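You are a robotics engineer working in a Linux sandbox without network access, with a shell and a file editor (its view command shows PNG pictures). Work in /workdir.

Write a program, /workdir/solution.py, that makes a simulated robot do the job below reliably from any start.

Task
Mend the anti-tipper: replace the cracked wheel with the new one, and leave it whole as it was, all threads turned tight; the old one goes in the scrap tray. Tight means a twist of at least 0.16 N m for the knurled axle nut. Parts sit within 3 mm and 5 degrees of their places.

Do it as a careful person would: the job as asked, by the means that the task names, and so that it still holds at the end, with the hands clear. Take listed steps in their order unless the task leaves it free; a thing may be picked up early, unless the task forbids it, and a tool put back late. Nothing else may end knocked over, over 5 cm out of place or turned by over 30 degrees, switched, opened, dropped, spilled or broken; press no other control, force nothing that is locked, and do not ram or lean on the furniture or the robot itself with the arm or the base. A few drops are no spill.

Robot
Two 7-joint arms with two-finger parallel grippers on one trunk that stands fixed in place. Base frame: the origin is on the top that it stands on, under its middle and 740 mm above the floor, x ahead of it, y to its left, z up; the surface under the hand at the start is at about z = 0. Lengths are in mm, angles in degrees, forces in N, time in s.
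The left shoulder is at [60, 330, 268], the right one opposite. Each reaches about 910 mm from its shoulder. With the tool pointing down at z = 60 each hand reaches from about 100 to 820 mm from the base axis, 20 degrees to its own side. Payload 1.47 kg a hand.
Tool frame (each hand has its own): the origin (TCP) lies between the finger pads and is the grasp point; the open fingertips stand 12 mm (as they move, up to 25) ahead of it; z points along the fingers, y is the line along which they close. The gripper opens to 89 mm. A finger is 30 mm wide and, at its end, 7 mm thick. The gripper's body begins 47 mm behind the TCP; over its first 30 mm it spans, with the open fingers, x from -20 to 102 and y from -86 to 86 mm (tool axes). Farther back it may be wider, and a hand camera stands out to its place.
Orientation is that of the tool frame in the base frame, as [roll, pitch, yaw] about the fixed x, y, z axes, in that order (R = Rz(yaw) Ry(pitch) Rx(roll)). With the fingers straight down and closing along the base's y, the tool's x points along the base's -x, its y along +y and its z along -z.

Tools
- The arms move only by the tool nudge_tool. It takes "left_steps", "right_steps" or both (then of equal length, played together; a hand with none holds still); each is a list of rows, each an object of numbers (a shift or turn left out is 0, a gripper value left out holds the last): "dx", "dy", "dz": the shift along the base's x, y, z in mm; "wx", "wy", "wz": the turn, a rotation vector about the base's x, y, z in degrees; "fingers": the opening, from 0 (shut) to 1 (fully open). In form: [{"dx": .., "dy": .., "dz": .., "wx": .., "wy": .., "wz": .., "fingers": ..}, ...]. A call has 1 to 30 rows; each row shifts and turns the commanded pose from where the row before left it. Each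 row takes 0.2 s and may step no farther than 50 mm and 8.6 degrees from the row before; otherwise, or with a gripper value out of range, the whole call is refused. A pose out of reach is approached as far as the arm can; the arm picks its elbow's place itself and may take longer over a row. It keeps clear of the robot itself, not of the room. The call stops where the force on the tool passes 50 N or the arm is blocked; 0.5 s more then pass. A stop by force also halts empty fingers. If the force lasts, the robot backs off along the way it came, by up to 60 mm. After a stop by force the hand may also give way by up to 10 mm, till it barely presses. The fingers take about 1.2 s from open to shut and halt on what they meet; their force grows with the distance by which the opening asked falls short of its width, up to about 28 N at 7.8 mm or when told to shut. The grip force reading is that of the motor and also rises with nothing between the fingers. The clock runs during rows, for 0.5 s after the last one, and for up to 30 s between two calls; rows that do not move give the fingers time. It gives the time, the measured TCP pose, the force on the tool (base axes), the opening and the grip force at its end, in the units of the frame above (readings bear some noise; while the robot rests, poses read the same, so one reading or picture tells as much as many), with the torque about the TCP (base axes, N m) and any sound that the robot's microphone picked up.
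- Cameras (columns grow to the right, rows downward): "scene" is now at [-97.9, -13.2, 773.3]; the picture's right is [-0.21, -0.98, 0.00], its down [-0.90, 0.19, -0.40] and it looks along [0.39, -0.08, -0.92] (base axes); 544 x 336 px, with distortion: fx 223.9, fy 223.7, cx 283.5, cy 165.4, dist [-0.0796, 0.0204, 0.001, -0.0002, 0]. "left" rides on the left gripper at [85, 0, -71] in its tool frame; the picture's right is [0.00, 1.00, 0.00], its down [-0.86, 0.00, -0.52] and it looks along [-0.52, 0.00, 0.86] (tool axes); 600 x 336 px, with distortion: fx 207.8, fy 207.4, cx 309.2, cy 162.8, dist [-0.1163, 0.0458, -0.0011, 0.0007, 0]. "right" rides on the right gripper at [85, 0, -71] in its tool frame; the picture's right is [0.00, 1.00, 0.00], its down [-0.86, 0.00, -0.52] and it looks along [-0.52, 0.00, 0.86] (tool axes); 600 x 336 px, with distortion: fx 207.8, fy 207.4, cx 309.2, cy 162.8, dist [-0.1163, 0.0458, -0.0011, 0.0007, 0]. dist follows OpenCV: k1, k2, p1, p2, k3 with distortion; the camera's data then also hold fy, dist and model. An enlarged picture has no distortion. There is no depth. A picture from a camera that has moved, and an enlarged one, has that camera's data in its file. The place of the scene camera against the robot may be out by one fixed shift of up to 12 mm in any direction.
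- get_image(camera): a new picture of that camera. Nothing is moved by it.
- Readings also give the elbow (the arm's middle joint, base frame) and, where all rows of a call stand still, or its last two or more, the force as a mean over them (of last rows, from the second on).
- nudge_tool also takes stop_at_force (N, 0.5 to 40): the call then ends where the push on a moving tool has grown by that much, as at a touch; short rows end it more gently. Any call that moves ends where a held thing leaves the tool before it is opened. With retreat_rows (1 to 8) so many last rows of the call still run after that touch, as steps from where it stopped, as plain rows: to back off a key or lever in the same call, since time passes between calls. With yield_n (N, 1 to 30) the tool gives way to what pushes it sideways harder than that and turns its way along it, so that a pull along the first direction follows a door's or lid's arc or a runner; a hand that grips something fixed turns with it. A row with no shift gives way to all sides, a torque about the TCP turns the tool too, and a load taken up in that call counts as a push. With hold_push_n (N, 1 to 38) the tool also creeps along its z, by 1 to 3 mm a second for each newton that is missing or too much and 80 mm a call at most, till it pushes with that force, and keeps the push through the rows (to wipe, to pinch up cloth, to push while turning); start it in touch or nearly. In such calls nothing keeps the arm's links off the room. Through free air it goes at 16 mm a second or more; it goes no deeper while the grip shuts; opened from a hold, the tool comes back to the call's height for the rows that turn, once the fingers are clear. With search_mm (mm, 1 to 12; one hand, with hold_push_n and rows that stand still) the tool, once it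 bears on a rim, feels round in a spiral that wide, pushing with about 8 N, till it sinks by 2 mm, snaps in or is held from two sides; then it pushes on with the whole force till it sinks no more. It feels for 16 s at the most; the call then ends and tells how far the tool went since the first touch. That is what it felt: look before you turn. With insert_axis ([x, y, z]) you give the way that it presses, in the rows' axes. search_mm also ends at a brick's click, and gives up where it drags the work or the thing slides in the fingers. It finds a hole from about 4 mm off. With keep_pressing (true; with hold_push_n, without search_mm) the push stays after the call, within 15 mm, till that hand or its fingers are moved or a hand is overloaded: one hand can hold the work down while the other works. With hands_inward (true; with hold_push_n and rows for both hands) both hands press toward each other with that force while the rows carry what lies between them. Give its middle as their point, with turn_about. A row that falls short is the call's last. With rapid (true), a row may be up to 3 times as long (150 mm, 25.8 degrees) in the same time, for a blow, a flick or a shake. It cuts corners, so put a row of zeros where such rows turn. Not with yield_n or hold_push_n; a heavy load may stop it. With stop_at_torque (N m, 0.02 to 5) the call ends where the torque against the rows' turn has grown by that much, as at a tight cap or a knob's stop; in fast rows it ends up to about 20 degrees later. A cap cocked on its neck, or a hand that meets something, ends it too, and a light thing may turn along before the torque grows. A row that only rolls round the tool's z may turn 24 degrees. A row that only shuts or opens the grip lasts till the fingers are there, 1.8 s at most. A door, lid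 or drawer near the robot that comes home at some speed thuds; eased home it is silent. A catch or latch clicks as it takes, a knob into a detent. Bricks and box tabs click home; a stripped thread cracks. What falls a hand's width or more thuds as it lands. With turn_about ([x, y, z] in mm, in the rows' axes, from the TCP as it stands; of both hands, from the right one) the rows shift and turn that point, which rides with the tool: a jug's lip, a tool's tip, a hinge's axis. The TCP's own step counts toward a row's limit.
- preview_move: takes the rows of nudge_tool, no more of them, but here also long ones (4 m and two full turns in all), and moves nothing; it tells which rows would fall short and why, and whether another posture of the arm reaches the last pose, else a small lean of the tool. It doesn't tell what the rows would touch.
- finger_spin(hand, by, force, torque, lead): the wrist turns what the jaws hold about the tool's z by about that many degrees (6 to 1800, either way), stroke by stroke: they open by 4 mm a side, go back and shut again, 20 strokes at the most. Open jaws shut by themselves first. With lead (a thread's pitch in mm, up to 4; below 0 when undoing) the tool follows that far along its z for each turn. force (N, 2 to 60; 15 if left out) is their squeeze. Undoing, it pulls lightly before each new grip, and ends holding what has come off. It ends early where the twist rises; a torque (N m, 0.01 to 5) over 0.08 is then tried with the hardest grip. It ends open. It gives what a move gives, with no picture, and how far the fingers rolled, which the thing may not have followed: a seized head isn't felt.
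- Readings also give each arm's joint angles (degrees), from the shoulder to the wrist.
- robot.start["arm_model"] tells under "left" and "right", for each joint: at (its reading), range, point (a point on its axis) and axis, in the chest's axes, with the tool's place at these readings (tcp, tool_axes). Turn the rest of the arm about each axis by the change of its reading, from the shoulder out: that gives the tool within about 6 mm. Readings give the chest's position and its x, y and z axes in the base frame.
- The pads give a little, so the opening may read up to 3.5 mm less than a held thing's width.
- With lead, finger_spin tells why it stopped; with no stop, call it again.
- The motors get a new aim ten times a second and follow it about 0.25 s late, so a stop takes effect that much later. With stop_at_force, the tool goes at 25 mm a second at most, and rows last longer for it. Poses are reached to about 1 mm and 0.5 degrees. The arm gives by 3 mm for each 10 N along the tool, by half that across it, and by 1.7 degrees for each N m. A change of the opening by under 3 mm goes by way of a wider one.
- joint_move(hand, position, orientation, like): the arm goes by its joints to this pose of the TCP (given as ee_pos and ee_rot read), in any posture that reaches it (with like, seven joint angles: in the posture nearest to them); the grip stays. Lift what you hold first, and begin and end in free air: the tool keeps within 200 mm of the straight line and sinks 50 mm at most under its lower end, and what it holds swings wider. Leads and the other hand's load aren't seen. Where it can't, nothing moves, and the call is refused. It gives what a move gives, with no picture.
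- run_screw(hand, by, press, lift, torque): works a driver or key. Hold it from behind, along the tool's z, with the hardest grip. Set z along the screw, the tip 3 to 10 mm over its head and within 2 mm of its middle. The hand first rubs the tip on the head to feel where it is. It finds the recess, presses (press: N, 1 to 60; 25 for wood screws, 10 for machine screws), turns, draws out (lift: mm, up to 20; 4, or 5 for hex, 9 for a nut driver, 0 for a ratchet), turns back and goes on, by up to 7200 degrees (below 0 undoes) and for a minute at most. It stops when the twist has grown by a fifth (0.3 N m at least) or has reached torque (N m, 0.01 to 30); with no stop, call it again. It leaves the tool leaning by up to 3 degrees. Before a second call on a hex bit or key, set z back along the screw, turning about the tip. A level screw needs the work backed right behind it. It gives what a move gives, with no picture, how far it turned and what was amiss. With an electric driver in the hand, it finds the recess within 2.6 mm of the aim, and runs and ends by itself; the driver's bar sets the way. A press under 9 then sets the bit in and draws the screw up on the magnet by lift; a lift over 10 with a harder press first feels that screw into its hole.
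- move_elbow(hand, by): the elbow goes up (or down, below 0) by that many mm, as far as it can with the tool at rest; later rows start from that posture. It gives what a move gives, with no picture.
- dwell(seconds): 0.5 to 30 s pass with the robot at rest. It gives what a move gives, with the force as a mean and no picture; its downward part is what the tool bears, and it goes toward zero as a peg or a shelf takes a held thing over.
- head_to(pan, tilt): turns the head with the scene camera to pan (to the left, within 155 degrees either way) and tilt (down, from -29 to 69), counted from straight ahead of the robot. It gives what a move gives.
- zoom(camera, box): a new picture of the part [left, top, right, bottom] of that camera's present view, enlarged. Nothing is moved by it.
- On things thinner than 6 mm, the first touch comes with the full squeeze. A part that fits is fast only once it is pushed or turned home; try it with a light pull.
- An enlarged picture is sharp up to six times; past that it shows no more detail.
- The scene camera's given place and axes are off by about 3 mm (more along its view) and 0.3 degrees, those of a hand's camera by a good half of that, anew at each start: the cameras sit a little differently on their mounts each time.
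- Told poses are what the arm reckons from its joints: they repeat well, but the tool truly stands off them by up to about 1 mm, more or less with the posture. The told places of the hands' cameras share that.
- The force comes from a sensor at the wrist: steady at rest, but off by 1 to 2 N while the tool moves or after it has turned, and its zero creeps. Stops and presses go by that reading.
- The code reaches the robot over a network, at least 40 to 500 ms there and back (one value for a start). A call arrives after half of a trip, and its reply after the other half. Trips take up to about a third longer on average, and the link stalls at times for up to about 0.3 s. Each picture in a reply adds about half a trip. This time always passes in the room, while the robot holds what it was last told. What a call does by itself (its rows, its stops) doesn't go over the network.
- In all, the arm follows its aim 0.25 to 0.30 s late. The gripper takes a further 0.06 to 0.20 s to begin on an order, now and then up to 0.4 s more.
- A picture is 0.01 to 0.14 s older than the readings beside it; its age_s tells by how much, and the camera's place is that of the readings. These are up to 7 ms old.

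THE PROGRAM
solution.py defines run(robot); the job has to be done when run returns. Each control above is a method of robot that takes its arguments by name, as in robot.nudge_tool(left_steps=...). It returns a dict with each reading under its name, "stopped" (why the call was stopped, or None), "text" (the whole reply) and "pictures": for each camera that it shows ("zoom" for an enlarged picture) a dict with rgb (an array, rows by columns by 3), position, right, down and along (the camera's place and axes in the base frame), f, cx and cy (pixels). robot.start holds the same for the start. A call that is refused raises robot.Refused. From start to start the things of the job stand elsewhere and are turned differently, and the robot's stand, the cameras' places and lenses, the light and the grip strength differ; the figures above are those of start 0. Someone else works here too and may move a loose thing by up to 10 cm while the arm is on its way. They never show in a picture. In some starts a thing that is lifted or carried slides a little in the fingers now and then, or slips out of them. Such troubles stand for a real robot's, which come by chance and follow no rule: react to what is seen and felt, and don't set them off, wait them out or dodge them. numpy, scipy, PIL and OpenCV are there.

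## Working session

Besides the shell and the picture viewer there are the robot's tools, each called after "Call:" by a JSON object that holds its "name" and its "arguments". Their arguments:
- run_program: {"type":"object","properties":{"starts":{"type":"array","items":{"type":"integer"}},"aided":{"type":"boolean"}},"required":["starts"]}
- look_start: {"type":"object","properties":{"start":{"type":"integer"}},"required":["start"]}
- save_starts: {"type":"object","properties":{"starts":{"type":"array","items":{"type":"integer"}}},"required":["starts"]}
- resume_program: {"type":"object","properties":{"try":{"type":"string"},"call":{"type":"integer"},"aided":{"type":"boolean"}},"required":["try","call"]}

Start 0 reads:
time: 0.0
left_ee_pos: [388.1, 48.8, 312.8]
left_ee_rot: [180.0, -0.2, -179.7]
left_ft_force: [0.0, 0.0, 0.0]
left_wrist_torque: [0.0, 0.0, 0.0]
left_opening: 88.9
left_gripper_force: 0.1
left_joint angles: [39.2, -9.1, 1.2, 112.8, 0.3, 76.4, -139.4]
left_elbow: [63.1, 326.0, 565.9]
right_ee_pos: [390.0, -249.6, 286.0]
right_ee_rot: [-180.0, 0.0, 180.0]
right_ft_force: [0.0, 0.0, 0.0]
right_wrist_torque: [0.0, 0.0, 0.0]
right_opening: 88.9
right_gripper_force: 0.2
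right_joint angles: [72.5, -41.6, -44.1, 131.5, -27.8, 82.1, -139.2]
right_elbow: [45.1, -499.8, 512.2]
chest position: [0.1, -0.1, 268.0]
chest axes: [[1.0, 0.0004, 0.0], [-0.0004, 1.0, 0.0], [0.0, 0.0, 1.0]]
head pan, tilt: [-11.9, 66.6]
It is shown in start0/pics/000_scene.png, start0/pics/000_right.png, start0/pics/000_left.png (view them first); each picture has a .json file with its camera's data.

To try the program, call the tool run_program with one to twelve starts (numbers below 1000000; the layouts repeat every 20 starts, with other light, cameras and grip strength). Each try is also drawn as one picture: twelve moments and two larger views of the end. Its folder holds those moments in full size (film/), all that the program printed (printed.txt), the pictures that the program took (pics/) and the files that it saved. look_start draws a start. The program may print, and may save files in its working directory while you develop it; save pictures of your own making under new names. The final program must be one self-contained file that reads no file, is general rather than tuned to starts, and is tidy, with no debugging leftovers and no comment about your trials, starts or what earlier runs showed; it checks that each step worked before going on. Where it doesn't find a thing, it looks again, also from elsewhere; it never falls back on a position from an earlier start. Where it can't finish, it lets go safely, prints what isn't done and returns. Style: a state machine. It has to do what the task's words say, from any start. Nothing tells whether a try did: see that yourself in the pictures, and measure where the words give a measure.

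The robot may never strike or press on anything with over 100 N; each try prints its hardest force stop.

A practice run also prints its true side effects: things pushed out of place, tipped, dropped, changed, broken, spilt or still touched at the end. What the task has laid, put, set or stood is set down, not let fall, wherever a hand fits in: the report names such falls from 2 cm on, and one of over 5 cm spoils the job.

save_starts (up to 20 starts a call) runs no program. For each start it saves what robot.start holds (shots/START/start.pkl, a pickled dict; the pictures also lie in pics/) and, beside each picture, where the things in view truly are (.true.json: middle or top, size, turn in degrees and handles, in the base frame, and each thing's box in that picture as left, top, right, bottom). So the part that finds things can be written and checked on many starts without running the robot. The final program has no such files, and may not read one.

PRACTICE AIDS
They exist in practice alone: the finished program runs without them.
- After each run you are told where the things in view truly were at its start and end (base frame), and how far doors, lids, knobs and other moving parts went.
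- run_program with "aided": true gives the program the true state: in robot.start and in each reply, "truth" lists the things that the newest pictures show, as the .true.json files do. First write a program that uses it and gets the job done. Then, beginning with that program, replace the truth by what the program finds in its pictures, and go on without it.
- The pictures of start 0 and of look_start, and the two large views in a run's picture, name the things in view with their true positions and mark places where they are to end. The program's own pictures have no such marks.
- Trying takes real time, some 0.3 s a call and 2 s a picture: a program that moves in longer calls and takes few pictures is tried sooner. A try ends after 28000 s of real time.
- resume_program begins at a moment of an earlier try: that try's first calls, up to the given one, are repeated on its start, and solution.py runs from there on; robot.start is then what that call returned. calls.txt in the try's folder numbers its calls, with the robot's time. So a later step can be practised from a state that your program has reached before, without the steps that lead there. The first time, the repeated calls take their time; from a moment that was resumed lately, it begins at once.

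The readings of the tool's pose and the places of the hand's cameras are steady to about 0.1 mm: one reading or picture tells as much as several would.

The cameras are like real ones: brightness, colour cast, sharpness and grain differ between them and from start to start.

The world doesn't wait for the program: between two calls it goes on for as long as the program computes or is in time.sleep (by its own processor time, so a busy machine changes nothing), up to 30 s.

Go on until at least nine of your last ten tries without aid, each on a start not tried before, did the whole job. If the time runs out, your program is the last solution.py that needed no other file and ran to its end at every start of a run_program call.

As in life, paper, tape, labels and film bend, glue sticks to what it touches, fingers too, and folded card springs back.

```bash
cd /workdir; ls -laR . | head -100; cat start0/pics/*.json; nproc; free -g; python3 -V; pip list 2>/dev/null
```

```text
.:
total 16
drwxr-xr-x  4 agent agent 4096 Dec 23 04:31 .
drwxr-xr-x 22 root  root  4096 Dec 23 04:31 ..
drwxr-xr-x  2 agent agent 4096 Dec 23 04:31 pics
drwxr-xr-x  3 agent agent 4096 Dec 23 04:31 start0

./pics:
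total 8
drwxr-xr-x 2 agent agent 4096 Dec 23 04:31 .
drwxr-xr-x 4 agent agent 4096 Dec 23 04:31 ..

./start0:
total 12
drwxr-xr-x 3 agent agent 4096 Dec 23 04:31 .
drwxr-xr-x 4 agent agent 4096 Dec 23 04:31 ..
drwxr-xr-x 2 agent agent 4096 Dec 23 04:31 pics

./start0/pics:
total 788
drwxr-xr-x 2 agent agent   4096 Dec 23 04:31 .
drwxr-xr-x 3 agent agent   4096 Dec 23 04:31 ..
-rw-r--r-- 1 agent agent    271 Jan  1  1970 000_left.json
-rw-r--r-- 1 agent agent 269105 Jan  1  1970 000_left.png
-rw-r--r-- 1 agent agent    270 Jan  1  1970 000_right.json
-rw-r--r-- 1 agent agent 243945 Jan  1  1970 000_right.png
-rw-r--r-- 1 agent agent    272 Jan  1  1970 000_scene.json
-rw-r--r-- 1 agent agent 269102 Jan  1  1970 000_scene.png
{"position": [303.4, 47.8, 384.0], "right": [-0.0047, 1.0, -0.0005], "down": [0.8576, 0.0044, 0.5144], "along": [0.5144, 0.0019, -0.8576], "f": 207.8, "cx": 309.2, "cy": 162.8, "fy": 207.4, "dist": [-0.1163, 0.0458, -0.0011, 0.0007, 0], "model": "radial", "age_s": 0.127}{"position": [304.9, -249.9, 356.6], "right": [-0.0003, 1.0, 0.0004], "down": [0.8563, -0.0, 0.5166], "along": [0.5166, 0.0006, -0.8563], "f": 207.8, "cx": 309.2, "cy": 162.8, "fy": 207.4, "dist": [-0.1163, 0.0458, -0.0011, 0.0007, 0], "model": "radial", "age_s": 0.128}{"position": [-97.9, -13.2, 773.3], "right": [-0.2062, -0.9785, 0.0], "down": [-0.898, 0.1892, -0.3974], "along": [0.3888, -0.0819, -0.9177], "f": 223.9, "cx": 283.5, "cy": 165.4, "fy": 223.7, "dist": [-0.0796, 0.0204, 0.001, -0.0002, 0], "model": "radial", "age_s": 0.12}2
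               total        used        free      shared  buff/cache   available
Mem:               3           0           3           0           0           3
Swap:              0           0           0
Python 3.13.15
```

View /workdir/start0/pics/000_scene.png

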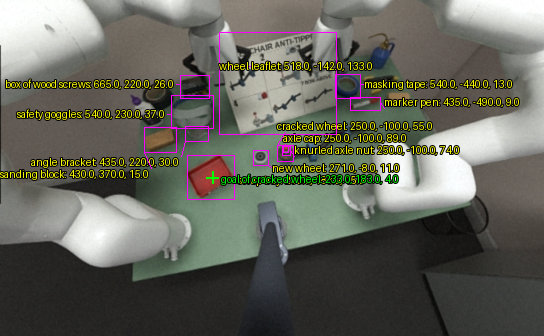

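View /workdir/start0/pics/000_right.png

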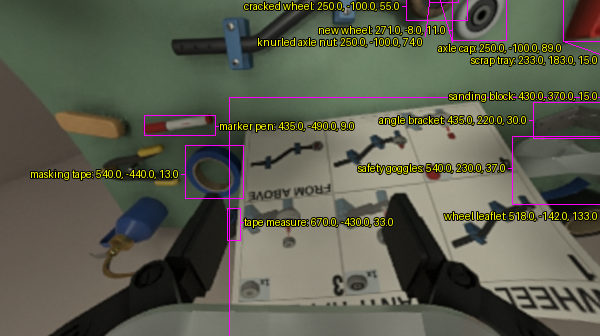

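View /workdir/start0/pics/000_left.png

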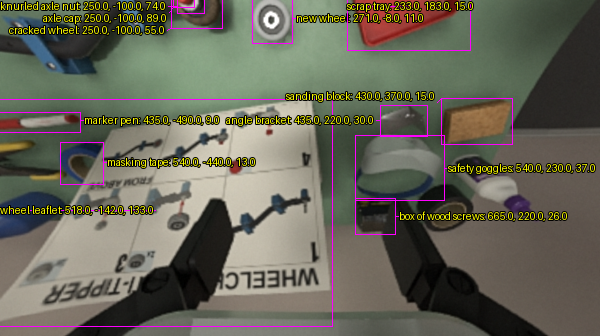

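Call:
{"name": "save_starts", "arguments": {"starts": [0,1,2,3,4,5,6,7,8,9,10,11,12,13,14,15,16,17,18,19]}}

```text
shots/0: start.pkl, pics/000_scene.true.json, pics/000_right.true.json, pics/000_left.true.json
shots/1: start.pkl, pics/000_scene.true.json, pics/000_right.true.json, pics/000_left.true.json
shots/2: start.pkl, pics/000_scene.true.json, pics/000_right.true.json, pics/000_left.true.json
shots/3: start.pkl, pics/000_scene.true.json, pics/000_right.true.json, pics/000_left.true.json
shots/4: start.pkl, pics/000_scene.true.json, pics/000_right.true.json, pics/000_left.true.json
shots/5: start.pkl, pics/000_scene.true.json, pics/000_right.true.json, pics/000_left.true.json
shots/6: start.pkl, pics/000_scene.true.json, pics/000_right.true.json, pics/000_left.true.json
shots/7: start.pkl, pics/000_scene.true.json, pics/000_right.true.json, pics/000_left.true.json
shots/8: start.pkl, pics/000_scene.true.json, pics/000_right.true.json, pics/000_left.true.json
shots/9: start.pkl, pics/000_scene.true.json, pics/000_right.true.json, pics/000_left.true.json
shots/10: start.pkl, pics/000_scene.true.json, pics/000_right.true.json, pics/000_left.true.json
shots/11: start.pkl, pics/000_scene.true.json, pics/000_right.true.json, pics/000_left.true.json
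shots/12: start.pkl, pics/000_scene.true.json, pics/000_right.true.json, pics/000_left.true.json
shots/13: start.pkl, pics/000_scene.true.json, pics/000_right.true.json, pics/000_left.true.json
shots/14: start.pkl, pics/000_scene.true.json, pics/000_right.true.json, pics/000_left.true.json
shots/15: start.pkl, pics/000_scene.true.json, pics/000_right.true.json, pics/000_left.true.json
shots/16: start.pkl, pics/000_scene.true.json, pics/000_right.true.json, pics/000_left.true.json
shots/17: start.pkl, pics/000_scene.true.json, pics/000_right.true.json, pics/000_left.true.json
shots/18: start.pkl, pics/000_scene.true.json, pics/000_right.true.json, pics/000_left.true.json
shots/19: start.pkl, pics/000_scene.true.json, pics/000_right.true.json, pics/000_left.true.json
```

Call:
{"name": "look_start", "arguments": {"start": 1}}

```text
time: 0.0
left_ee_pos: [386.3, -65.3, 297.4]
left_ee_rot: [-180.0, 0.0, -180.0]
left_ft_force: [0.0, 0.0, 0.0]
left_wrist_torque: [0.0, 0.0, 0.0]
left_opening: 88.8
left_gripper_force: 0.1
left_joint angles: [48.2, 6.5, 2.5, 97.7, -0.3, 75.8, -129.3]
left_elbow: [115.0, 265.1, 552.9]
right_ee_pos: [359.6, -417.1, 322.4]
right_ee_rot: [179.9, 0.1, -180.0]
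right_ft_force: [0.0, 0.0, 0.0]
right_wrist_torque: [0.0, 0.0, 0.0]
right_opening: 88.8
right_gripper_force: 0.1
right_joint angles: [-51.9, -37.5, 25.6, 130.7, 15.4, 84.2, 147.3]
right_elbow: [-8.9, -205.0, 529.0]
chest position: [-0.1, -0.1, 268.0]
chest axes: [[1.0, 0.0, 0.0], [0.0, 1.0, 0.0], [0.0, 0.0, 1.0]]
head pan, tilt: [-5.8, 70.4]
pictures: runs/002_start1/pics/000_scene.png, runs/002_start1/pics/000_right.png, runs/002_start1/pics/000_left.png
```

```bash
cd /workdir; cat shots/0/pics/000_scene.true.json; echo; ls shots/0/pics; python3 -c "
import pickle
d=pickle.load(open('shots/0/start.pkl','rb'))
for k,v in d.items():
    if k=='pictures':
        for c,p in v.items(): print(c,{a:(b if a!='rgb' else b.shape) for a,b in p.items()})
    else: print(k,':',v)
"; python3 -c "import cv2,scipy,numpy,PIL;print(cv2.__version__,scipy.__version__,numpy.__version__,PIL.__version__)"; python3 -c "import matplotlib"
```

```text
{"time_s": 0.0, "things": [{"name": "new wheel", "centre": [271.0, -8.0, 11.0], "size": [57.0, 57.0, 22.0], "yaw": 129.0, "tilt": 0, "foot_top_z": [0.0, 22.0], "box": [253, 150, 268, 165]}, {"name": "knurled axle nut", "centre": [250.0, -100.0, 74.0], "size": [27.0, 27.0, 14.0], "yaw": -90.0, "tilt": 0, "foot_top_z": [67.0, 81.0], "box": [282, 146, 290, 155]}, {"name": "axle cap", "centre": [250.0, -100.0, 89.0], "size": [18.0, 18.0, 16.0], "yaw": -90.0, "tilt": 0, "foot_top_z": [82.0, 97.0], "box": [283, 146, 288, 152]}, {"name": "cracked wheel", "centre": [250.0, -100.0, 55.0], "size": [57.0, 57.0, 22.0], "yaw": -90.0, "tilt": 0, "foot_top_z": [44.0, 66.0], "box": [277, 145, 293, 161]}, {"name": "scrap tray", "top": [233.0, 183.0, 4.0], "size": [134.0, 104.0], "yaw": -69.0}, {"name": "wheel leaflet", "centre": [518.0, -142.0, 133.0], "size":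 [420.0, 193.0, 265.0], "yaw": -82.0, "tilt": 0, "foot_top_z": [0.0, 265.0], "box": [219, 32, 336, 134]}, {"name": "angle bracket", "centre": [435.0, 220.0, 30.0], "size": [60.0, 40.0, 60.0], "yaw": -65.0, "tilt": 0, "foot_top_z": [0.0, 60.0], "box": [185, 126, 208, 141]}, {"name": "safety goggles", "centre": [540.0, 230.0, 37.0], "size": [164.0, 159.0, 76.0], "yaw": -96.0, "tilt": 1, "foot_top_z": [-1.0, 76.0], "box": [171, 95, 213, 128]}, {"name": "masking tape", "centre": [540.0, -440.0, 13.0], "size": [112.0, 112.0, 25.0], "yaw": -90.0, "tilt": 0, "foot_top_z": [0.0, 25.0], "box": [335, 74, 360, 98]}, {"name": "scrap tray", "centre": [233.0, 183.0, 15.0], "size": [140.0, 110.0, 30.0], "yaw": -69.0, "tilt": 0, "foot_top_z": [0.0, 30.0], "box": [187, 155, 234, 199]}, {"name": "marker pen", "centre": [435.0, -490.0, 9.0], "size": [135.0, 20.0, 18.0], "yaw": -82.0, "tilt": 0, "foot_top_z": [0.0, 18.0], "box": [350, 97, 380, 110]}, {"name": "tape measure", "centre": [670.0, -430.0, 33.0], "size": [72.0, 32.0, 67.0], "yaw": -70.0, "tilt": 1, "foot_top_z": [0.0, 67.0]}, {"name": "sanding block", "centre": [430.0, 370.0, 15.0], "size": [110.0, 62.0, 30.0], "yaw": -78.0, "tilt": 0, "foot_top_z": [0.0, 30.0], "box": [144, 127, 176, 152]}, {"name": "box of wood screws", "centre": [665.0, 220.0, 26.0], "size": [112.0, 72.0, 52.0], "yaw": -85.0, "tilt": 0, "foot_top_z": [0.0, 52.0], "box": [180, 75, 209, 98]}]}
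000_left.json
000_left.png
000_left.true.json
000_right.json
000_right.png
000_right.true.json
000_scene.json
000_scene.png
000_scene.true.json
stopped : None
text : time: 0.0
left_ee_pos: [388.1, 48.8, 312.8]
left_ee_rot: [180.0, -0.2, -179.7]
left_ft_force: [0.0, 0.0, 0.0]
left_wrist_torque: [0.0, 0.0, 0.0]
left_opening: 88.9
left_gripper_force: 0.1
left_joint angles: [39.2, -9.1, 1.2, 112.8, 0.3, 76.4, -139.4]
left_elbow: [63.1, 326.0, 565.9]
right_ee_pos: [390.0, -249.6, 286.0]
right_ee_rot: [-180.0, 0.0, 180.0]
right_ft_force: [0.0, 0.0, 0.0]
right_wrist_torque: [0.0, 0.0, 0.0]
right_opening: 88.9
right_gripper_force: 0.2
right_joint angles: [72.5, -41.6, -44.1, 131.5, -27.8, 82.1, -139.2]
right_elbow: [45.1, -499.8, 512.2]
chest position: [0.1, -0.1, 268.0]
chest axes: [[1.0, 0.0004, 0.0], [-0.0004, 1.0, 0.0], [0.0, 0.0, 1.0]]
head pan, tilt: [-11.9, 66.6]
time : 0.0
left_ee_pos : [388.1, 48.8, 312.8]
left_ee_rot : [180.0, -0.2, -179.7]
left_ft_force : [0.0, 0.0, 0.0]
left_wrist_torque : [0.0, 0.0, 0.0]
left_opening : 88.9
left_gripper_force : 0.1
left_joint angles : [39.2, -9.1, 1.2, 112.8, 0.3, 76.4, -139.4]
left_elbow : [63.1, 326.0, 565.9]
right_ee_pos : [390.0, -249.6, 286.0]
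right_ee_rot : [-180.0, 0.0, 180.0]
right_ft_force : [0.0, 0.0, 0.0]
right_wrist_torque : [0.0, 0.0, 0.0]
right_opening : 88.9
right_gripper_force : 0.2
right_joint angles : [72.5, -41.6, -44.1, 131.5, -27.8, 82.1, -139.2]
right_elbow : [45.1, -499.8, 512.2]
chest position : [0.1, -0.1, 268.0]
chest axes : [[1.0, 0.0004, 0.0], [-0.0004, 1.0, 0.0], [0.0, 0.0, 1.0]]
head pan, tilt : [-11.9, 66.6]
scene {'position': array([-97.9, -13.2, 773.3]), 'right': array([-0.2062, -0.9785,  0.    ]), 'down': array([-0.898 ,  0.1892, -0.3974]), 'along': array([ 0.3888, -0.0819, -0.9177]), 'f': 223.9, 'cx': 283.5, 'cy': 165.4, 'fy': 223.7, 'dist': array([-0.0796,  0.0204,  0.001 , -0.0002,  0.    ]), 'model': 'radial', 'age_s': 0.12, 'rgb': (336, 544, 3)}
right {'position': array([ 304.9, -249.9,  356.6]), 'right': array([-3.e-04,  1.e+00,  4.e-04]), 'down': array([ 0.8563, -0.    ,  0.5166]), 'along': array([ 5.166e-01,  6.000e-04, -8.563e-01]), 'f': 207.8, 'cx': 309.2, 'cy': 162.8, 'fy': 207.4, 'dist': array([-0.1163,  0.0458, -0.0011,  0.0007,  0.    ]), 'model': 'radial', 'age_s': 0.128, 'rgb': (336, 600, 3)}
left {'position': array([303.4,  47.8, 384. ]), 'right': array([-4.7e-03,  1.0e+00, -5.0e-04]), 'down': array([0.8576, 0.0044, 0.5144]), 'along': array([ 0.5144,  0.0019, -0.8576]), 'f': 207.8, 'cx': 309.2, 'cy': 162.8, 'fy': 207.4, 'dist': array([-0.1163,  0.0458, -0.0011,  0.0007,  0.    ]), 'model': 'radial', 'age_s': 0.127, 'rgb': (336, 600, 3)}
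arm_model : {'left': {'at': [39.24, -9.1, 1.21, 112.82, 0.34, 76.38, -139.42], 'range': [[-175.0, 175.0], [-116.0, 118.0], [-175.0, 175.0], [-3.0, 181.0], [-175.0, 175.0], [-95.0, 178.0], [-175.0, 175.0]], 'point': [[60.0, 330.0, 0.0], [60.0, 330.0, 0.0], [24.1, 359.3, 289.3], [63.5, 325.7, 297.6], [330.8, 98.0, 291.7], [330.8, 98.0, 291.7], [388.4, 48.7, 194.6]], 'axis': [[0.0, 0.0, -1.0], [0.6326, 0.7745, 0.0], [0.1225, -0.1001, -0.9874], [0.6486, 0.7612, 0.0033], [-0.74, 0.6295, 0.2371], [0.6475, 0.7621, -0.0024], [0.0029, 0.0007, 1.0]], 'slides': [False, False, False, False, False, False, False], 'tcp': [388.0, 48.6, 44.8], 'tool_axes': [[-1.0, -0.004, 0.0029], [-0.004, 1.0, -0.0007], [-0.0029, -0.0007, -1.0]]}, 'right': {'at': [72.51, -41.59, -44.06, 131.47, -27.76, 82.1, -139.19], 'range': [[-175.0, 175.0], [-116.0, 118.0], [-175.0, 175.0], [-3.0, 181.0], [-175.0, 175.0], [-95.0, 178.0], [-175.0, 175.0]], 'point': [[60.0, -330.0, 0.0], [60.0, -330.0, 0.0], [1.6, -515.5, 219.2], [44.9, -499.6, 244.2], [332.5, -299.2, 264.9], [332.5, -299.2, 264.9], [390.0, -249.6, 167.9]], 'axis': [[0.0, 0.0, 1.0], [-0.9538, 0.3005, 0.0], [-0.1995, -0.6331, 0.7479], [-0.5291, 0.712, 0.4616], [0.7501, 0.6468, -0.1379], [-0.653, 0.7574, 0.0003], [-0.0005, -0.0001, -1.0]], 'slides': [False, False, False, False, False, False, False], 'tcp': [390.0, -249.6, 18.1], 'tool_axes': [[-1.0, 0.0007, 0.0005], [0.0007, 1.0, -0.0001], [-0.0005, -0.0001, -1.0]]}}
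4.12.0 1.16.1 2.3.5 12.3.0Traceback (most recent call last):
  File "<string>", line 1, in <module>
    import matplotlib
ModuleNotFoundError: No module named 'matplotlib'
```

View /workdir/runs/002_start1/pics/000_scene.png

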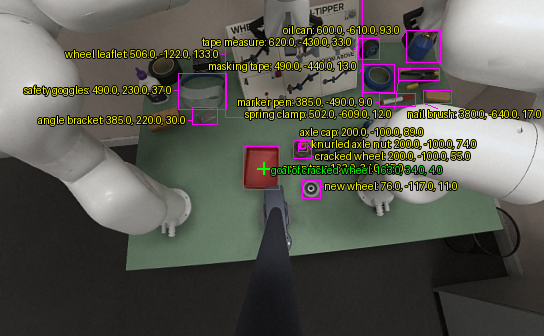

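```bash
cd /workdir; cat > tab.py <<'E'
import json,pickle,cv2,numpy as np
ims=[]
for s in range(20):
    T={}
    for c in ('scene','left','right'):
        for t in json.load(open(f'shots/{s}/pics/000_{c}.true.json'))['things']:
            if 'centre' in t: T[t['name']]=t
    d=pickle.load(open(f'shots/{s}/start.pkl','rb'))
    print(s,*[f"{n}: {T[n]['centre']} {T[n]['size']} {T[n]['yaw']}|" for n in ('axle cap','knurled axle nut','cracked wheel','new wheel','scrap tray','wheel leaflet') if n in T])
    print('    ',d['left_ee_pos'],d['right_ee_pos'],d['head pan, tilt'],d['chest position'], [n for n in T if n not in ('axle cap','knurled axle nut','cracked wheel','new wheel','scrap tray','wheel leaflet')])
    ims.append(d['pictures']['scene']['rgb'][:,:,::-1])
for k in range(2):
    M=np.vstack([np.hstack([ims[min(19,k*12+r*3+c)] for c in range(3)]) for r in range(4 if k==0 else 3)])
    cv2.imwrite(f'pics/m{k}.png',M)
E
python3 tab.py
```

```text
0 axle cap: [250.0, -100.0, 89.0] [18.0, 18.0, 16.0] -90.0| knurled axle nut: [250.0, -100.0, 74.0] [27.0, 27.0, 14.0] -90.0| cracked wheel: [250.0, -100.0, 55.0] [57.0, 57.0, 22.0] -90.0| new wheel: [271.0, -8.0, 11.0] [57.0, 57.0, 22.0] 129.0| scrap tray: [233.0, 183.0, 15.0] [140.0, 110.0, 30.0] -69.0| wheel leaflet: [518.0, -142.0, 133.0] [420.0, 193.0, 265.0] -82.0|
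     [388.1, 48.8, 312.8] [390.0, -249.6, 286.0] [-11.9, 66.6] [0.1, -0.1, 268.0] ['angle bracket', 'safety goggles', 'masking tape', 'marker pen', 'tape measure', 'sanding block', 'box of wood screws']
1 axle cap: [200.0, -100.0, 89.0] [18.0, 18.0, 16.0] -90.0| knurled axle nut: [200.0, -100.0, 74.0] [27.0, 27.0, 14.0] -90.0| cracked wheel: [200.0, -100.0, 55.0] [57.0, 57.0, 22.0] -90.0| new wheel: [76.0, -117.0, 11.0] [57.0, 57.0, 22.0] 59.0| scrap tray: [163.0, 34.0, 15.0] [140.0, 110.0, 30.0] -8.0| wheel leaflet: [506.0, -122.0, 133.0] [420.0, 193.0, 265.0] -78.0|
     [386.3, -65.3, 297.4] [359.6, -417.1, 322.4] [-5.8, 70.4] [-0.1, -0.1, 268.0] ['marker pen', 'masking tape', 'nail brush', 'tape measure', 'spring clamp', 'safety goggles', 'angle bracket', 'oil can']
2 axle cap: [250.0, -100.0, 89.0] [18.0, 18.0, 16.0] -90.0| knurled axle nut: [250.0, -100.0, 74.0] [27.0, 27.0, 14.0] -90.0| cracked wheel: [250.0, -100.0, 55.0] [57.0, 57.0, 22.0] -90.0| new wheel: [237.0, -29.0, 11.0] [57.0, 57.0, 22.0] -54.0| scrap tray: [147.0, 138.0, 15.0] [140.0, 110.0, 30.0] -65.0| wheel leaflet: [529.0, -95.0, 133.0] [420.0, 193.0, 265.0] -93.0|
     [384.1, 76.9, 350.4] [390.1, -366.7, 295.6] [-11.9, 63.6] [-0.0, -0.0, 268.2] ['marker pen', 'masking tape', 'angle bracket', 'safety goggles', 'nail brush', 'tape measure', 'spring clamp', 'sanding block']
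3 axle cap: [250.0, -100.0, 89.0] [18.0, 18.0, 16.0] -90.0| knurled axle nut: [250.0, -100.0, 74.0] [27.0, 27.0, 14.0] -90.0| cracked wheel: [250.0, -100.0, 55.0] [57.0, 57.0, 22.0] -90.0| new wheel: [128.0, -51.0, 11.0] [57.0, 57.0, 22.0] 126.0| scrap tray: [294.0, 137.0, 15.0] [140.0, 110.0, 30.0] -95.0| wheel leaflet: [494.0, -125.0, 133.0] [420.0, 193.0, 265.0] -91.0|
     [462.6, 10.0, 314.0] [446.6, -368.6, 289.0] [-7.1, 66.4] [0.1, -0.2, 268.1] ['masking tape', 'marker pen', 'tape measure', 'safety goggles', 'angle bracket', 'nail brush', 'spring clamp', 'box of wood screws', 'oil can']
4 axle cap: [150.0, 50.0, 89.0] [18.0, 18.0, 16.0] -90.0| knurled axle nut: [150.0, 50.0, 74.0] [27.0, 27.0, 14.0] -90.0| cracked wheel: [150.0, 50.0, 55.0] [57.0, 57.0, 22.0] -90.0| new wheel: [79.0, 227.0, 11.0] [57.0, 57.0, 22.0] 95.0| scrap tray: [219.0, 83.0, 15.0] [140.0, 110.0, 30.0] 109.0| wheel leaflet: [445.0, 5.0, 133.0] [420.0, 193.0, 265.0] -92.0|
     [358.4, 292.9, 334.9] [388.7, -47.2, 297.3] [18.3, 67.9] [-0.0, 0.0, 268.1] ['safety goggles', 'angle bracket', 'masking tape', 'glue bottle', 'box of wood screws', 'sanding block', 'tape measure', 'marker pen', 'duct tape']
5 axle cap: [200.0, 50.0, 89.0] [18.0, 18.0, 16.0] -90.0| knurled axle nut: [200.0, 50.0, 74.0] [27.0, 27.0, 14.0] -90.0| cracked wheel: [200.0, 50.0, 55.0] [57.0, 57.0, 22.0] -90.0| new wheel: [249.0, 162.0, 11.0] [57.0, 57.0, 22.0] 97.0| wheel leaflet: [453.0, 41.0, 133.0] [420.0, 193.0, 265.0] -89.0|
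     [321.3, 332.9, 370.4] [463.3, -5.1, 324.3] [20.7, 65.5] [0.1, 0.0, 268.2] ['angle bracket', 'safety goggles', 'sanding block', 'glue bottle', 'masking tape', 'tape measure']
6 axle cap: [250.0, -50.0, 89.0] [18.0, 18.0, 16.0] -90.0| knurled axle nut: [250.0, -50.0, 74.0] [27.0, 27.0, 14.0] -90.0| cracked wheel: [250.0, -50.0, 55.0] [57.0, 57.0, 22.0] -90.0| new wheel: [158.0, 3.0, 11.0] [57.0, 57.0, 22.0] -43.0| scrap tray: [276.0, 232.0, 15.0] [140.0, 110.0, 30.0] -78.0| wheel leaflet: [482.0, -70.0, 133.0] [420.0, 193.0, 265.0] -88.0|
     [365.2, 143.5, 335.4] [412.7, -210.0, 320.3] [2.5, 66.9] [0.0, -0.0, 268.0] ['angle bracket', 'safety goggles', 'masking tape', 'marker pen', 'tape measure', 'sanding block', 'glue bottle']
7 axle cap: [200.0, -100.0, 89.0] [18.0, 18.0, 16.0] -90.0| knurled axle nut: [200.0, -100.0, 74.0] [27.0, 27.0, 14.0] -90.0| cracked wheel: [200.0, -100.0, 55.0] [57.0, 57.0, 22.0] -90.0| new wheel: [298.0, -177.0, 11.0] [57.0, 57.0, 22.0] -142.0| scrap tray: [169.0, 59.0, 15.0] [140.0, 110.0, 30.0] -73.0| wheel leaflet: [480.0, -140.0, 133.0] [420.0, 193.0, 265.0] -92.0|
     [462.5, -4.7, 341.3] [428.1, -477.0, 294.7] [-13.6, 62.2] [-0.0, -0.1, 267.9] ['marker pen', 'masking tape', 'spring clamp', 'nail brush', 'tape measure', 'oil can', 'safety goggles', 'angle bracket', 'box of wood screws']
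8 axle cap: [250.0, 0.0, 89.0] [18.0, 18.0, 16.0] -90.0| knurled axle nut: [250.0, 0.0, 74.0] [27.0, 27.0, 14.0] -90.0| cracked wheel: [250.0, 0.0, 55.0] [57.0, 57.0, 22.0] -90.0| new wheel: [180.0, -31.0, 11.0] [57.0, 57.0, 22.0] -61.0| scrap tray: [272.0, 276.0, 15.0] [140.0, 110.0, 30.0] -79.0| wheel leaflet: [583.0, -51.0, 133.0] [420.0, 193.0, 265.0] -94.0|
     [362.0, 149.0, 315.1] [422.4, -189.5, 290.4] [16.9, 65.8] [-0.2, -0.1, 267.9] ['masking tape', 'marker pen', 'angle bracket', 'safety goggles', 'tape measure', 'nail brush', 'spring clamp', 'sanding block']
9 axle cap: [200.0, 50.0, 89.0] [18.0, 18.0, 16.0] -90.0| knurled axle nut: [200.0, 50.0, 74.0] [27.0, 27.0, 14.0] -90.0| cracked wheel: [200.0, 50.0, 55.0] [57.0, 57.0, 22.0] -90.0| new wheel: [247.0, 115.0, 11.0] [57.0, 57.0, 22.0] 51.0| wheel leaflet: [540.0, -1.0, 133.0] [420.0, 193.0, 265.0] -94.0|
     [372.2, 274.9, 307.5] [316.8, -49.6, 380.9] [21.3, 70.5] [-0.2, -0.2, 267.9] ['safety goggles', 'angle bracket', 'sanding block', 'glue bottle', 'box of wood screws', 'duct tape']
10 axle cap: [150.0, -100.0, 89.0] [18.0, 18.0, 16.0] -90.0| knurled axle nut: [150.0, -100.0, 74.0] [27.0, 27.0, 14.0] -90.0| cracked wheel: [150.0, -100.0, 55.0] [57.0, 57.0, 22.0] -90.0| new wheel: [119.0, 0.0, 11.0] [57.0, 57.0, 22.0] 27.0| wheel leaflet: [436.0, -152.0, 133.0] [420.0, 193.0, 265.0] -87.0|
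     [462.8, -3.8, 301.2] [396.0, -503.6, 305.3] [0.3, 71.1] [-0.2, 0.2, 268.1] ['marker pen', 'masking tape', 'spring clamp', 'nail brush', 'oil can', 'tape measure', 'safety goggles', 'box of wood screws', 'angle bracket']
11 axle cap: [200.0, 0.0, 89.0] [18.0, 18.0, 16.0] -90.0| knurled axle nut: [200.0, 0.0, 74.0] [27.0, 27.0, 14.0] -90.0| cracked wheel: [200.0, 0.0, 55.0] [57.0, 57.0, 22.0] -90.0| new wheel: [245.0, -29.0, 11.0] [57.0, 57.0, 22.0] 65.0| scrap tray: [214.0, 253.0, 15.0] [140.0, 110.0, 30.0] -96.0| wheel leaflet: [457.0, -27.0, 133.0] [420.0, 193.0, 265.0] -76.0|
     [362.8, 148.3, 335.0] [361.0, -152.4, 380.2] [2.9, 63.0] [0.0, 0.0, 268.0] ['safety goggles', 'angle bracket', 'masking tape', 'marker pen', 'box of wood screws']
12 axle cap: [200.0, 50.0, 89.0] [18.0, 18.0, 16.0] -90.0| knurled axle nut: [200.0, 50.0, 74.0] [27.0, 27.0, 14.0] -90.0| cracked wheel: [200.0, 50.0, 55.0] [57.0, 57.0, 22.0] -90.0| new wheel: [123.0, -52.0, 11.0] [57.0, 57.0, 22.0] 104.0| scrap tray: [239.0, 142.0, 15.0] [140.0, 110.0, 30.0] 50.0| wheel leaflet: [508.0, 26.0, 133.0] [420.0, 193.0, 265.0] -96.0|
     [330.1, 209.7, 354.5] [443.9, -130.1, 278.0] [14.6, 59.7] [-0.1, 0.1, 267.9] ['masking tape', 'tape measure', 'marker pen', 'angle bracket', 'safety goggles', 'spring clamp', 'nail brush']
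13 axle cap: [250.0, -100.0, 89.0] [18.0, 18.0, 16.0] -90.0| knurled axle nut: [250.0, -100.0, 74.0] [27.0, 27.0, 14.0] -90.0| cracked wheel: [250.0, -100.0, 55.0] [57.0, 57.0, 22.0] -90.0| new wheel: [162.0, -68.0, 11.0] [57.0, 57.0, 22.0] 168.0| scrap tray: [331.0, -95.0, 15.0] [140.0, 110.0, 30.0] 78.0| wheel leaflet: [534.0, -120.0, 133.0] [420.0, 193.0, 265.0] -85.0|
     [462.7, -8.5, 361.7] [376.3, -465.4, 379.3] [-5.4, 66.0] [-0.1, 0.1, 268.0] ['marker pen', 'nail brush', 'masking tape', 'safety goggles', 'angle bracket', 'spring clamp']
14 axle cap: [150.0, -50.0, 89.0] [18.0, 18.0, 16.0] -90.0| knurled axle nut: [150.0, -50.0, 74.0] [27.0, 27.0, 14.0] -90.0| cracked wheel: [150.0, -50.0, 55.0] [57.0, 57.0, 22.0] -90.0| new wheel: [130.0, 10.0, 11.0] [57.0, 57.0, 22.0] 149.0| wheel leaflet: [401.0, -72.0, 133.0] [420.0, 193.0, 265.0] -90.0|
     [379.5, 97.5, 372.2] [394.4, -242.2, 299.3] [1.5, 71.4] [-0.1, 0.0, 268.0] ['masking tape', 'tape measure', 'marker pen', 'safety goggles', 'angle bracket', 'spring clamp', 'box of wood screws']
15 axle cap: [150.0, -100.0, 89.0] [18.0, 18.0, 16.0] -90.0| knurled axle nut: [150.0, -100.0, 74.0] [27.0, 27.0, 14.0] -90.0| cracked wheel: [150.0, -100.0, 55.0] [57.0, 57.0, 22.0] -90.0| new wheel: [103.0, -30.0, 11.0] [57.0, 57.0, 22.0] 160.0| wheel leaflet: [393.0, -125.0, 133.0] [420.0, 193.0, 265.0] -92.0|
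     [462.9, -7.1, 344.4] [364.3, -401.7, 335.4] [-4.0, 71.7] [0.0, -0.1, 267.9] ['masking tape', 'marker pen', 'tape measure', 'spring clamp', 'safety goggles', 'nail brush', 'box of wood screws', 'oil can', 'angle bracket']
16 axle cap: [150.0, 0.0, 89.0] [18.0, 18.0, 16.0] -90.0| knurled axle nut: [150.0, 0.0, 74.0] [27.0, 27.0, 14.0] -90.0| cracked wheel: [150.0, 0.0, 55.0] [57.0, 57.0, 22.0] -90.0| new wheel: [225.0, -153.0, 11.0] [57.0, 57.0, 22.0] 22.0| scrap tray: [143.0, 140.0, 15.0] [140.0, 110.0, 30.0] 102.0| wheel leaflet: [454.0, -10.0, 133.0] [420.0, 193.0, 265.0] -79.0|
     [389.0, 39.7, 306.9] [471.3, -399.5, 285.0] [4.3, 70.1] [-0.2, -0.1, 267.9] ['masking tape', 'tape measure', 'oil can', 'spring clamp', 'marker pen', 'nail brush', 'safety goggles', 'angle bracket', 'box of wood screws']
17 axle cap: [200.0, -50.0, 89.0] [18.0, 18.0, 16.0] -90.0| knurled axle nut: [200.0, -50.0, 74.0] [27.0, 27.0, 14.0] -90.0| cracked wheel: [200.0, -50.0, 55.0] [57.0, 57.0, 22.0] -90.0| new wheel: [331.0, -54.0, 11.0] [57.0, 57.0, 22.0] 78.0| scrap tray: [105.0, 166.0, 15.0] [140.0, 110.0, 30.0] -82.0| wheel leaflet: [494.0, -90.0, 133.0] [420.0, 193.0, 265.0] -94.0|
     [317.7, 44.3, 384.8] [372.4, -275.2, 305.7] [4.6, 68.4] [0.0, -0.1, 268.0] ['masking tape', 'marker pen', 'tape measure', 'nail brush', 'spring clamp', 'angle bracket', 'safety goggles']
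18 axle cap: [250.0, -50.0, 89.0] [18.0, 18.0, 16.0] -90.0| knurled axle nut: [250.0, -50.0, 74.0] [27.0, 27.0, 14.0] -90.0| cracked wheel: [250.0, -50.0, 55.0] [57.0, 57.0, 22.0] -90.0| new wheel: [130.0, 14.0, 11.0] [57.0, 57.0, 22.0] 82.0| scrap tray: [274.0, 160.0, 15.0] [140.0, 110.0, 30.0] -80.0| wheel leaflet: [498.0, -66.0, 133.0] [420.0, 193.0, 265.0] -82.0|
     [383.1, 81.5, 333.3] [357.1, -159.5, 355.6] [-7.4, 65.8] [0.1, -0.0, 268.0] ['angle bracket', 'safety goggles']
19 axle cap: [250.0, 100.0, 89.0] [18.0, 18.0, 16.0] -90.0| knurled axle nut: [250.0, 100.0, 74.0] [27.0, 27.0, 14.0] -90.0| cracked wheel: [250.0, 100.0, 55.0] [57.0, 57.0, 22.0] -90.0| new wheel: [320.0, 184.0, 11.0] [57.0, 57.0, 22.0] 44.0| wheel leaflet: [521.0, 97.0, 133.0] [420.0, 193.0, 265.0] -90.0|
     [400.6, 442.7, 292.2] [462.4, 7.2, 360.1] [15.9, 63.6] [-0.1, 0.1, 268.0] ['safety goggles', 'angle bracket', 'glue bottle', 'sanding block', 'box of wood screws', 'duct tape', 'masking tape']
```

View /workdir/pics/m0.png

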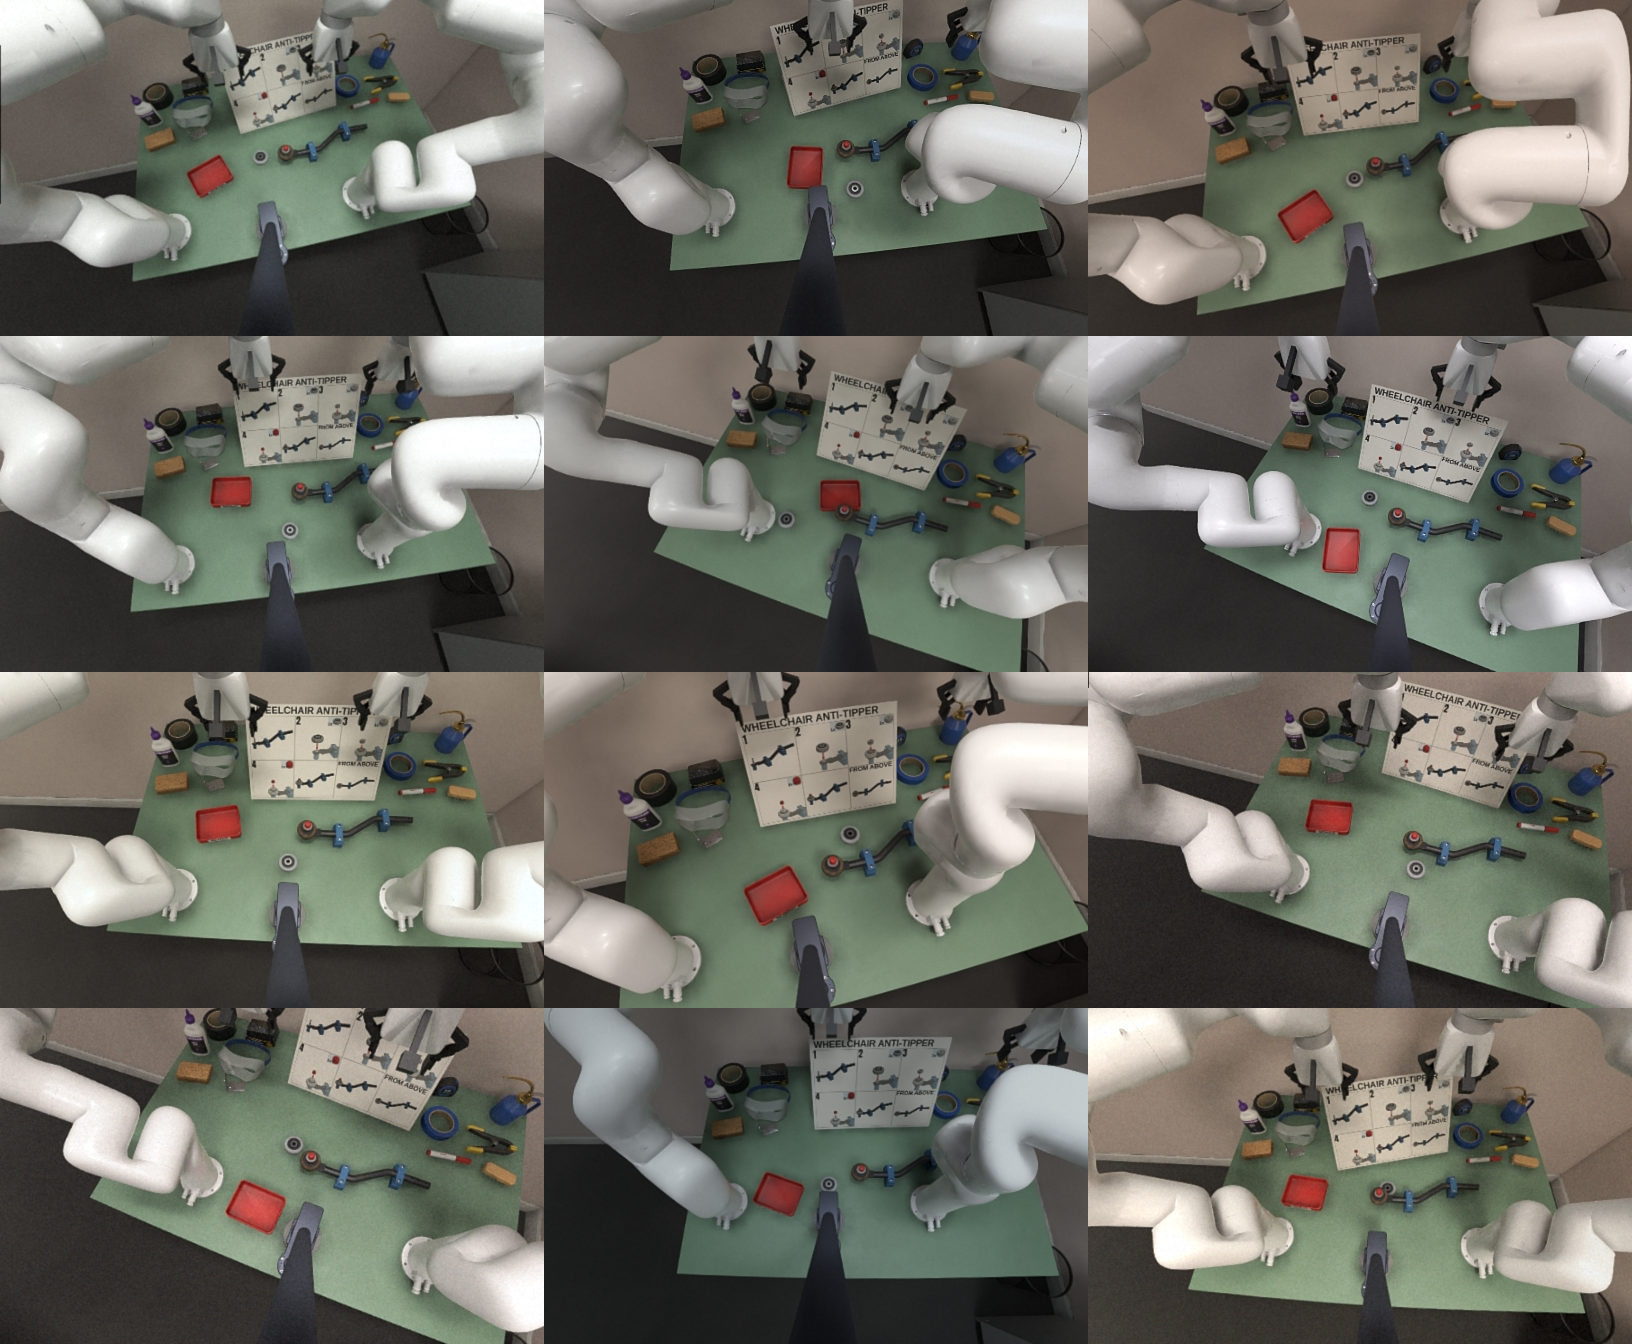

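```bash
cd /workdir; cat > solution.py <<'E'
import numpy as np, cv2
def sv(r,name,cam):
    cv2.imwrite(name,r['pictures'][cam]['rgb'][:,:,::-1])
    print(name,{k:v for k,v in r['pictures'][cam].items() if k!='rgb'},r['pictures'][cam]['rgb'].shape)
def run(robot):
    r=robot.nudge_tool(left_steps=[dict(dy=40)]*6,right_steps=[dict(dy=-30)]*6)
    print(r['text']); print(r.keys(), r['pictures'].keys())
    r=robot.head_to(pan=-12,tilt=45); print(r['text'])
    r=robot.get_image(camera='scene'); sv(r,'a.png','scene'); print(r['text'])
    r=robot.zoom(camera='scene',box=[200,90,370,220]); sv(r,'b.png','zoom'); print(r['text'])
    r=robot.zoom(camera='scene',box=[240,210,380,290]); sv(r,'c.png','zoom')
E
```

```text
(no output)
```

Call:
{"name": "run_program", "arguments": {"starts": [0], "aided": true}}

```text
start 0: the program ran to its end; ended at 5 s after 5 calls; force stops 0; side effects: none; picture: runs/003_start0/film.png
truly, at the start (base frame, mm): new wheel middle [271.0, -8.0, 11.0], turned 129.0 degrees; knurled axle nut middle [250.0, -100.0, 74.0], turned -90.0 degrees; axle cap middle [250.0, -100.0, 89.0], turned -90.0 degrees; cracked wheel middle [250.0, -100.0, 55.0], turned -90.0 degrees; scrap tray top [233.0, 183.0, 4.0], turned -69.0 degrees; wheel leaflet middle [518.0, -142.0, 133.0], turned -82.0 degrees; angle bracket middle [435.0, 220.0, 30.0], turned -65.0 degrees; safety goggles middle [540.0, 230.0, 37.0], turned -96.0 degrees; masking tape middle [540.0, -440.0, 13.0], turned -90.0 degrees; scrap tray middle [233.0, 183.0, 15.0], turned -69.0 degrees; marker pen middle [435.0, -490.0, 9.0], turned -82.0 degrees; tape measure middle [670.0, -430.0, 33.0], turned -70.0 degrees; sanding block middle [430.0, 370.0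, 15.0], turned -78.0 degrees; box of wood screws middle [665.0, 220.0, 26.0], turned -85.0 degrees
truly, at the end (base frame, mm): new wheel middle [271.0, -8.0, 11.0], turned 129.0 degrees; knurled axle nut middle [250.0, -100.0, 74.0], turned -90.0 degrees; axle cap middle [250.0, -100.0, 89.0], turned -90.0 degrees; cracked wheel middle [250.0, -100.0, 55.0], turned -90.0 degrees; scrap tray top [233.0, 183.0, 4.0], turned -69.0 degrees; marker pen middle [435.0, -490.0, 9.0], turned -82.0 degrees; angle bracket middle [435.0, 220.0, 30.0], turned -65.0 degrees; safety goggles middle [540.0, 230.0, 37.0], turned -96.0 degrees; glue bottle middle [530.0, 400.0, 88.0], turned -80.0 degrees; sanding block middle [430.0, 370.0, 15.0], turned -78.0 degrees; masking tape middle [540.0, -440.0, 13.0], turned -90.0 degrees; nail brush middle [430.0, -640.0, 17.0], turned -100.0 degrees; scrap tray middle [233.0, 183.0, 15.0], turned -69.0 degrees; spring clamp middle [552.0, -609.0, 12.0], turned -85.0 degrees; wheel leaflet middle [518.0, -142.0, 133.0], turned -82.0 degrees; tape measure middle [670.0, -430.0, 33.0], turned -70.0 degrees
0.1
right_joint angles: [59.3, -54.2, -51.8, 129.1, -39.5, 91.2, -158.2]
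right_elbow: [-16.1, -539.2, 466.0]
left joints allow a turn about the tool's z of: [80.0, -360.0]
right joints allow a turn about the tool's z of: [360.0, -50.0]
chest position: [0.1, -0.1, 268.0]
chest axes: [[1.0, 0.0, 0.0], [0.0, 1.0, 0.0], [0.0, 0.0, 1.0]]
head pan, tilt: [-11.9, 66.6]
dict_keys(['stopped', 'text', 'time', 'left_ee_pos', 'left_ee_rot', 'left_ft_force', 'left_wrist_torque', 'left_opening', 'left_gripper_force', 'left_joint angles', 'left_elbow', 'right_ee_pos', 'right_ee_rot', 'right_ft_force', 'right_wrist_torque', 'right_opening', 'right_gripper_force', 'right_joint angles', 'right_elbow', "left joints allow a turn about the tool's z of", "right joints allow a turn about the tool's z of", 'chest position', 'chest axes', 'head pan, tilt', 'truth', 'pictures']) dict_keys([])
time: 3.6
left_ee_pos: [388.5, 288.6, 312.6]
left_ee_rot: [-179.9, -0.1, -179.7]
left_ft_force: [0.1, -0.1, 0.1]
left_wrist_torque: [0.01, 0.01, 0.01]
left_opening: 88.9
left_gripper_force: 0.1
left_joint angles: [28.2, -30.4, -16.3, 129.9, -8.2, 79.6, -164.2]
left_elbow: [-25.1, 392.1, 545.9]
right_ee_pos: [389.8, -429.3, 285.5]
right_ee_rot: [-180.0, 0.0, 180.0]
right_ft_force: [-0.1, -0.2, -0.4]
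right_wrist_torque: [0.02, -0.02, 0.0]
right_opening: 88.9
right_gripper_force: 0.1
right_joint angles: [59.4, -54.1, -51.7, 129.1, -39.5, 91.2, -158.1]
right_elbow: [-16.1, -539.2, 466.0]
chest position: [0.1, -0.1, 268.0]
chest axes: [[1.0, 0.0, 0.0], [0.0, 1.0, 0.0], [0.0, 0.0, 1.0]]
head pan, tilt: [-11.9, 45.0]
a.png {'position': array([-72.1, -18.6, 802.6]), 'right': array([-0.2065, -0.9784,  0.    ]), 'down': array([-0.6915,  0.146 , -0.7075]), 'along': array([ 0.6922, -0.1461, -0.7068]), 'f': 223.9, 'cx': 283.5, 'cy': 165.4, 'fy': 223.7, 'dist': array([-0.0796,  0.0204,  0.001 , -0.0002,  0.    ]), 'model': 'radial', 'age_s': 0.133} (336, 544, 3)
taken
b.png {'position': array([-72.1, -18.6, 802.6]), 'right': array([-0.2065, -0.9784,  0.    ]), 'down': array([-0.6915,  0.146 , -0.7075]), 'along': array([ 0.6922, -0.1461, -0.7068]), 'f': 561.5, 'cx': 267.9, 'cy': 193.5, 'age_s': 0.121} (333, 544, 3)
2.51 times; it has an f, cx and cy of its own
c.png {'position': array([-72.1, -18.6, 802.6]), 'right': array([-0.2065, -0.9784,  0.    ]), 'down': array([-0.6915,  0.146 , -0.7075]), 'along': array([ 0.6922, -0.1461, -0.7068]), 'f': 841.8, 'cx': 167.6, 'cy': -160.7, 'age_s': 0.116} (333, 544, 3)
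```

```bash
cd /workdir; ls -R runs/003_start0; cat runs/003_start0/calls.txt; cat runs/003_start0/printed.txt | head -30
```

```text
runs/003_start0:
a.png
b.png
c.png
calls.txt
film
film.png
pics
printed.txt
solution.py

runs/003_start0/film:
00_0s.png
01_0s.png
02_0s.png
03_4s.png
04_4s.png
05_4s.png
06_4s.png
07_4s.png
08_4s.png
09_5s.png
10_5s.png
11_5s.png

runs/003_start0/pics:
000_left.json
000_left.png
000_right.json
000_right.png
000_scene.json
000_scene.png
003_scene.json
003_scene.png
004_zoom.json
004_zoom.png
005_zoom.json
005_zoom.png
1 2.0 s nudge_tool
2 3.6 s head_to
3 3.8 s get_image
4 4.2 s zoom
5 4.6 s zoom
time: 2.0
left_ee_pos: [388.4, 289.1, 312.5]
left_ee_rot: [-179.8, -0.1, -179.7]
left_ft_force: [0.1, -0.1, 0.0]
left_wrist_torque: [0.01, 0.01, 0.01]
left_opening: 88.9
left_gripper_force: 0.1
left_joint angles: [28.2, -30.4, -16.4, 130.0, -8.2, 79.6, -164.3]
left_elbow: [-26.1, 393.0, 546.1]
right_ee_pos: [389.7, -429.7, 285.5]
right_ee_rot: [179.9, 0.0, 180.0]
right_ft_force: [-0.4, 0.0, -0.2]
right_wrist_torque: [-0.01, -0.05, 0.0]
right_opening: 88.9
right_gripper_force: 0.1
right_joint angles: [59.3, -54.2, -51.8, 129.1, -39.5, 91.2, -158.2]
right_elbow: [-16.1, -539.2, 466.0]
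left joints allow a turn about the tool's z of: [80.0, -360.0]
right joints allow a turn about the tool's z of: [360.0, -50.0]
chest position: [0.1, -0.1, 268.0]
chest axes: [[1.0, 0.0, 0.0], [0.0, 1.0, 0.0], [0.0, 0.0, 1.0]]
head pan, tilt: [-11.9, 66.6]
dict_keys(['stopped', 'text', 'time', 'left_ee_pos', 'left_ee_rot', 'left_ft_force', 'left_wrist_torque', 'left_opening', 'left_gripper_force', 'left_joint angles', 'left_elbow', 'right_ee_pos', 'right_ee_rot', 'right_ft_force', 'right_wrist_torque', 'right_opening', 'right_gripper_force', 'right_joint angles', 'right_elbow', "left joints allow a turn about the tool's z of", "right joints allow a turn about the tool's z of", 'chest position', 'chest axes', 'head pan, tilt', 'truth', 'pictures']) dict_keys([])
time: 3.6
left_ee_pos: [388.5, 288.6, 312.6]
left_ee_rot: [-179.9, -0.1, -179.7]
left_ft_force: [0.1, -0.1, 0.1]
left_wrist_torque: [0.01, 0.01, 0.01]
left_opening: 88.9
left_gripper_force: 0.1
```

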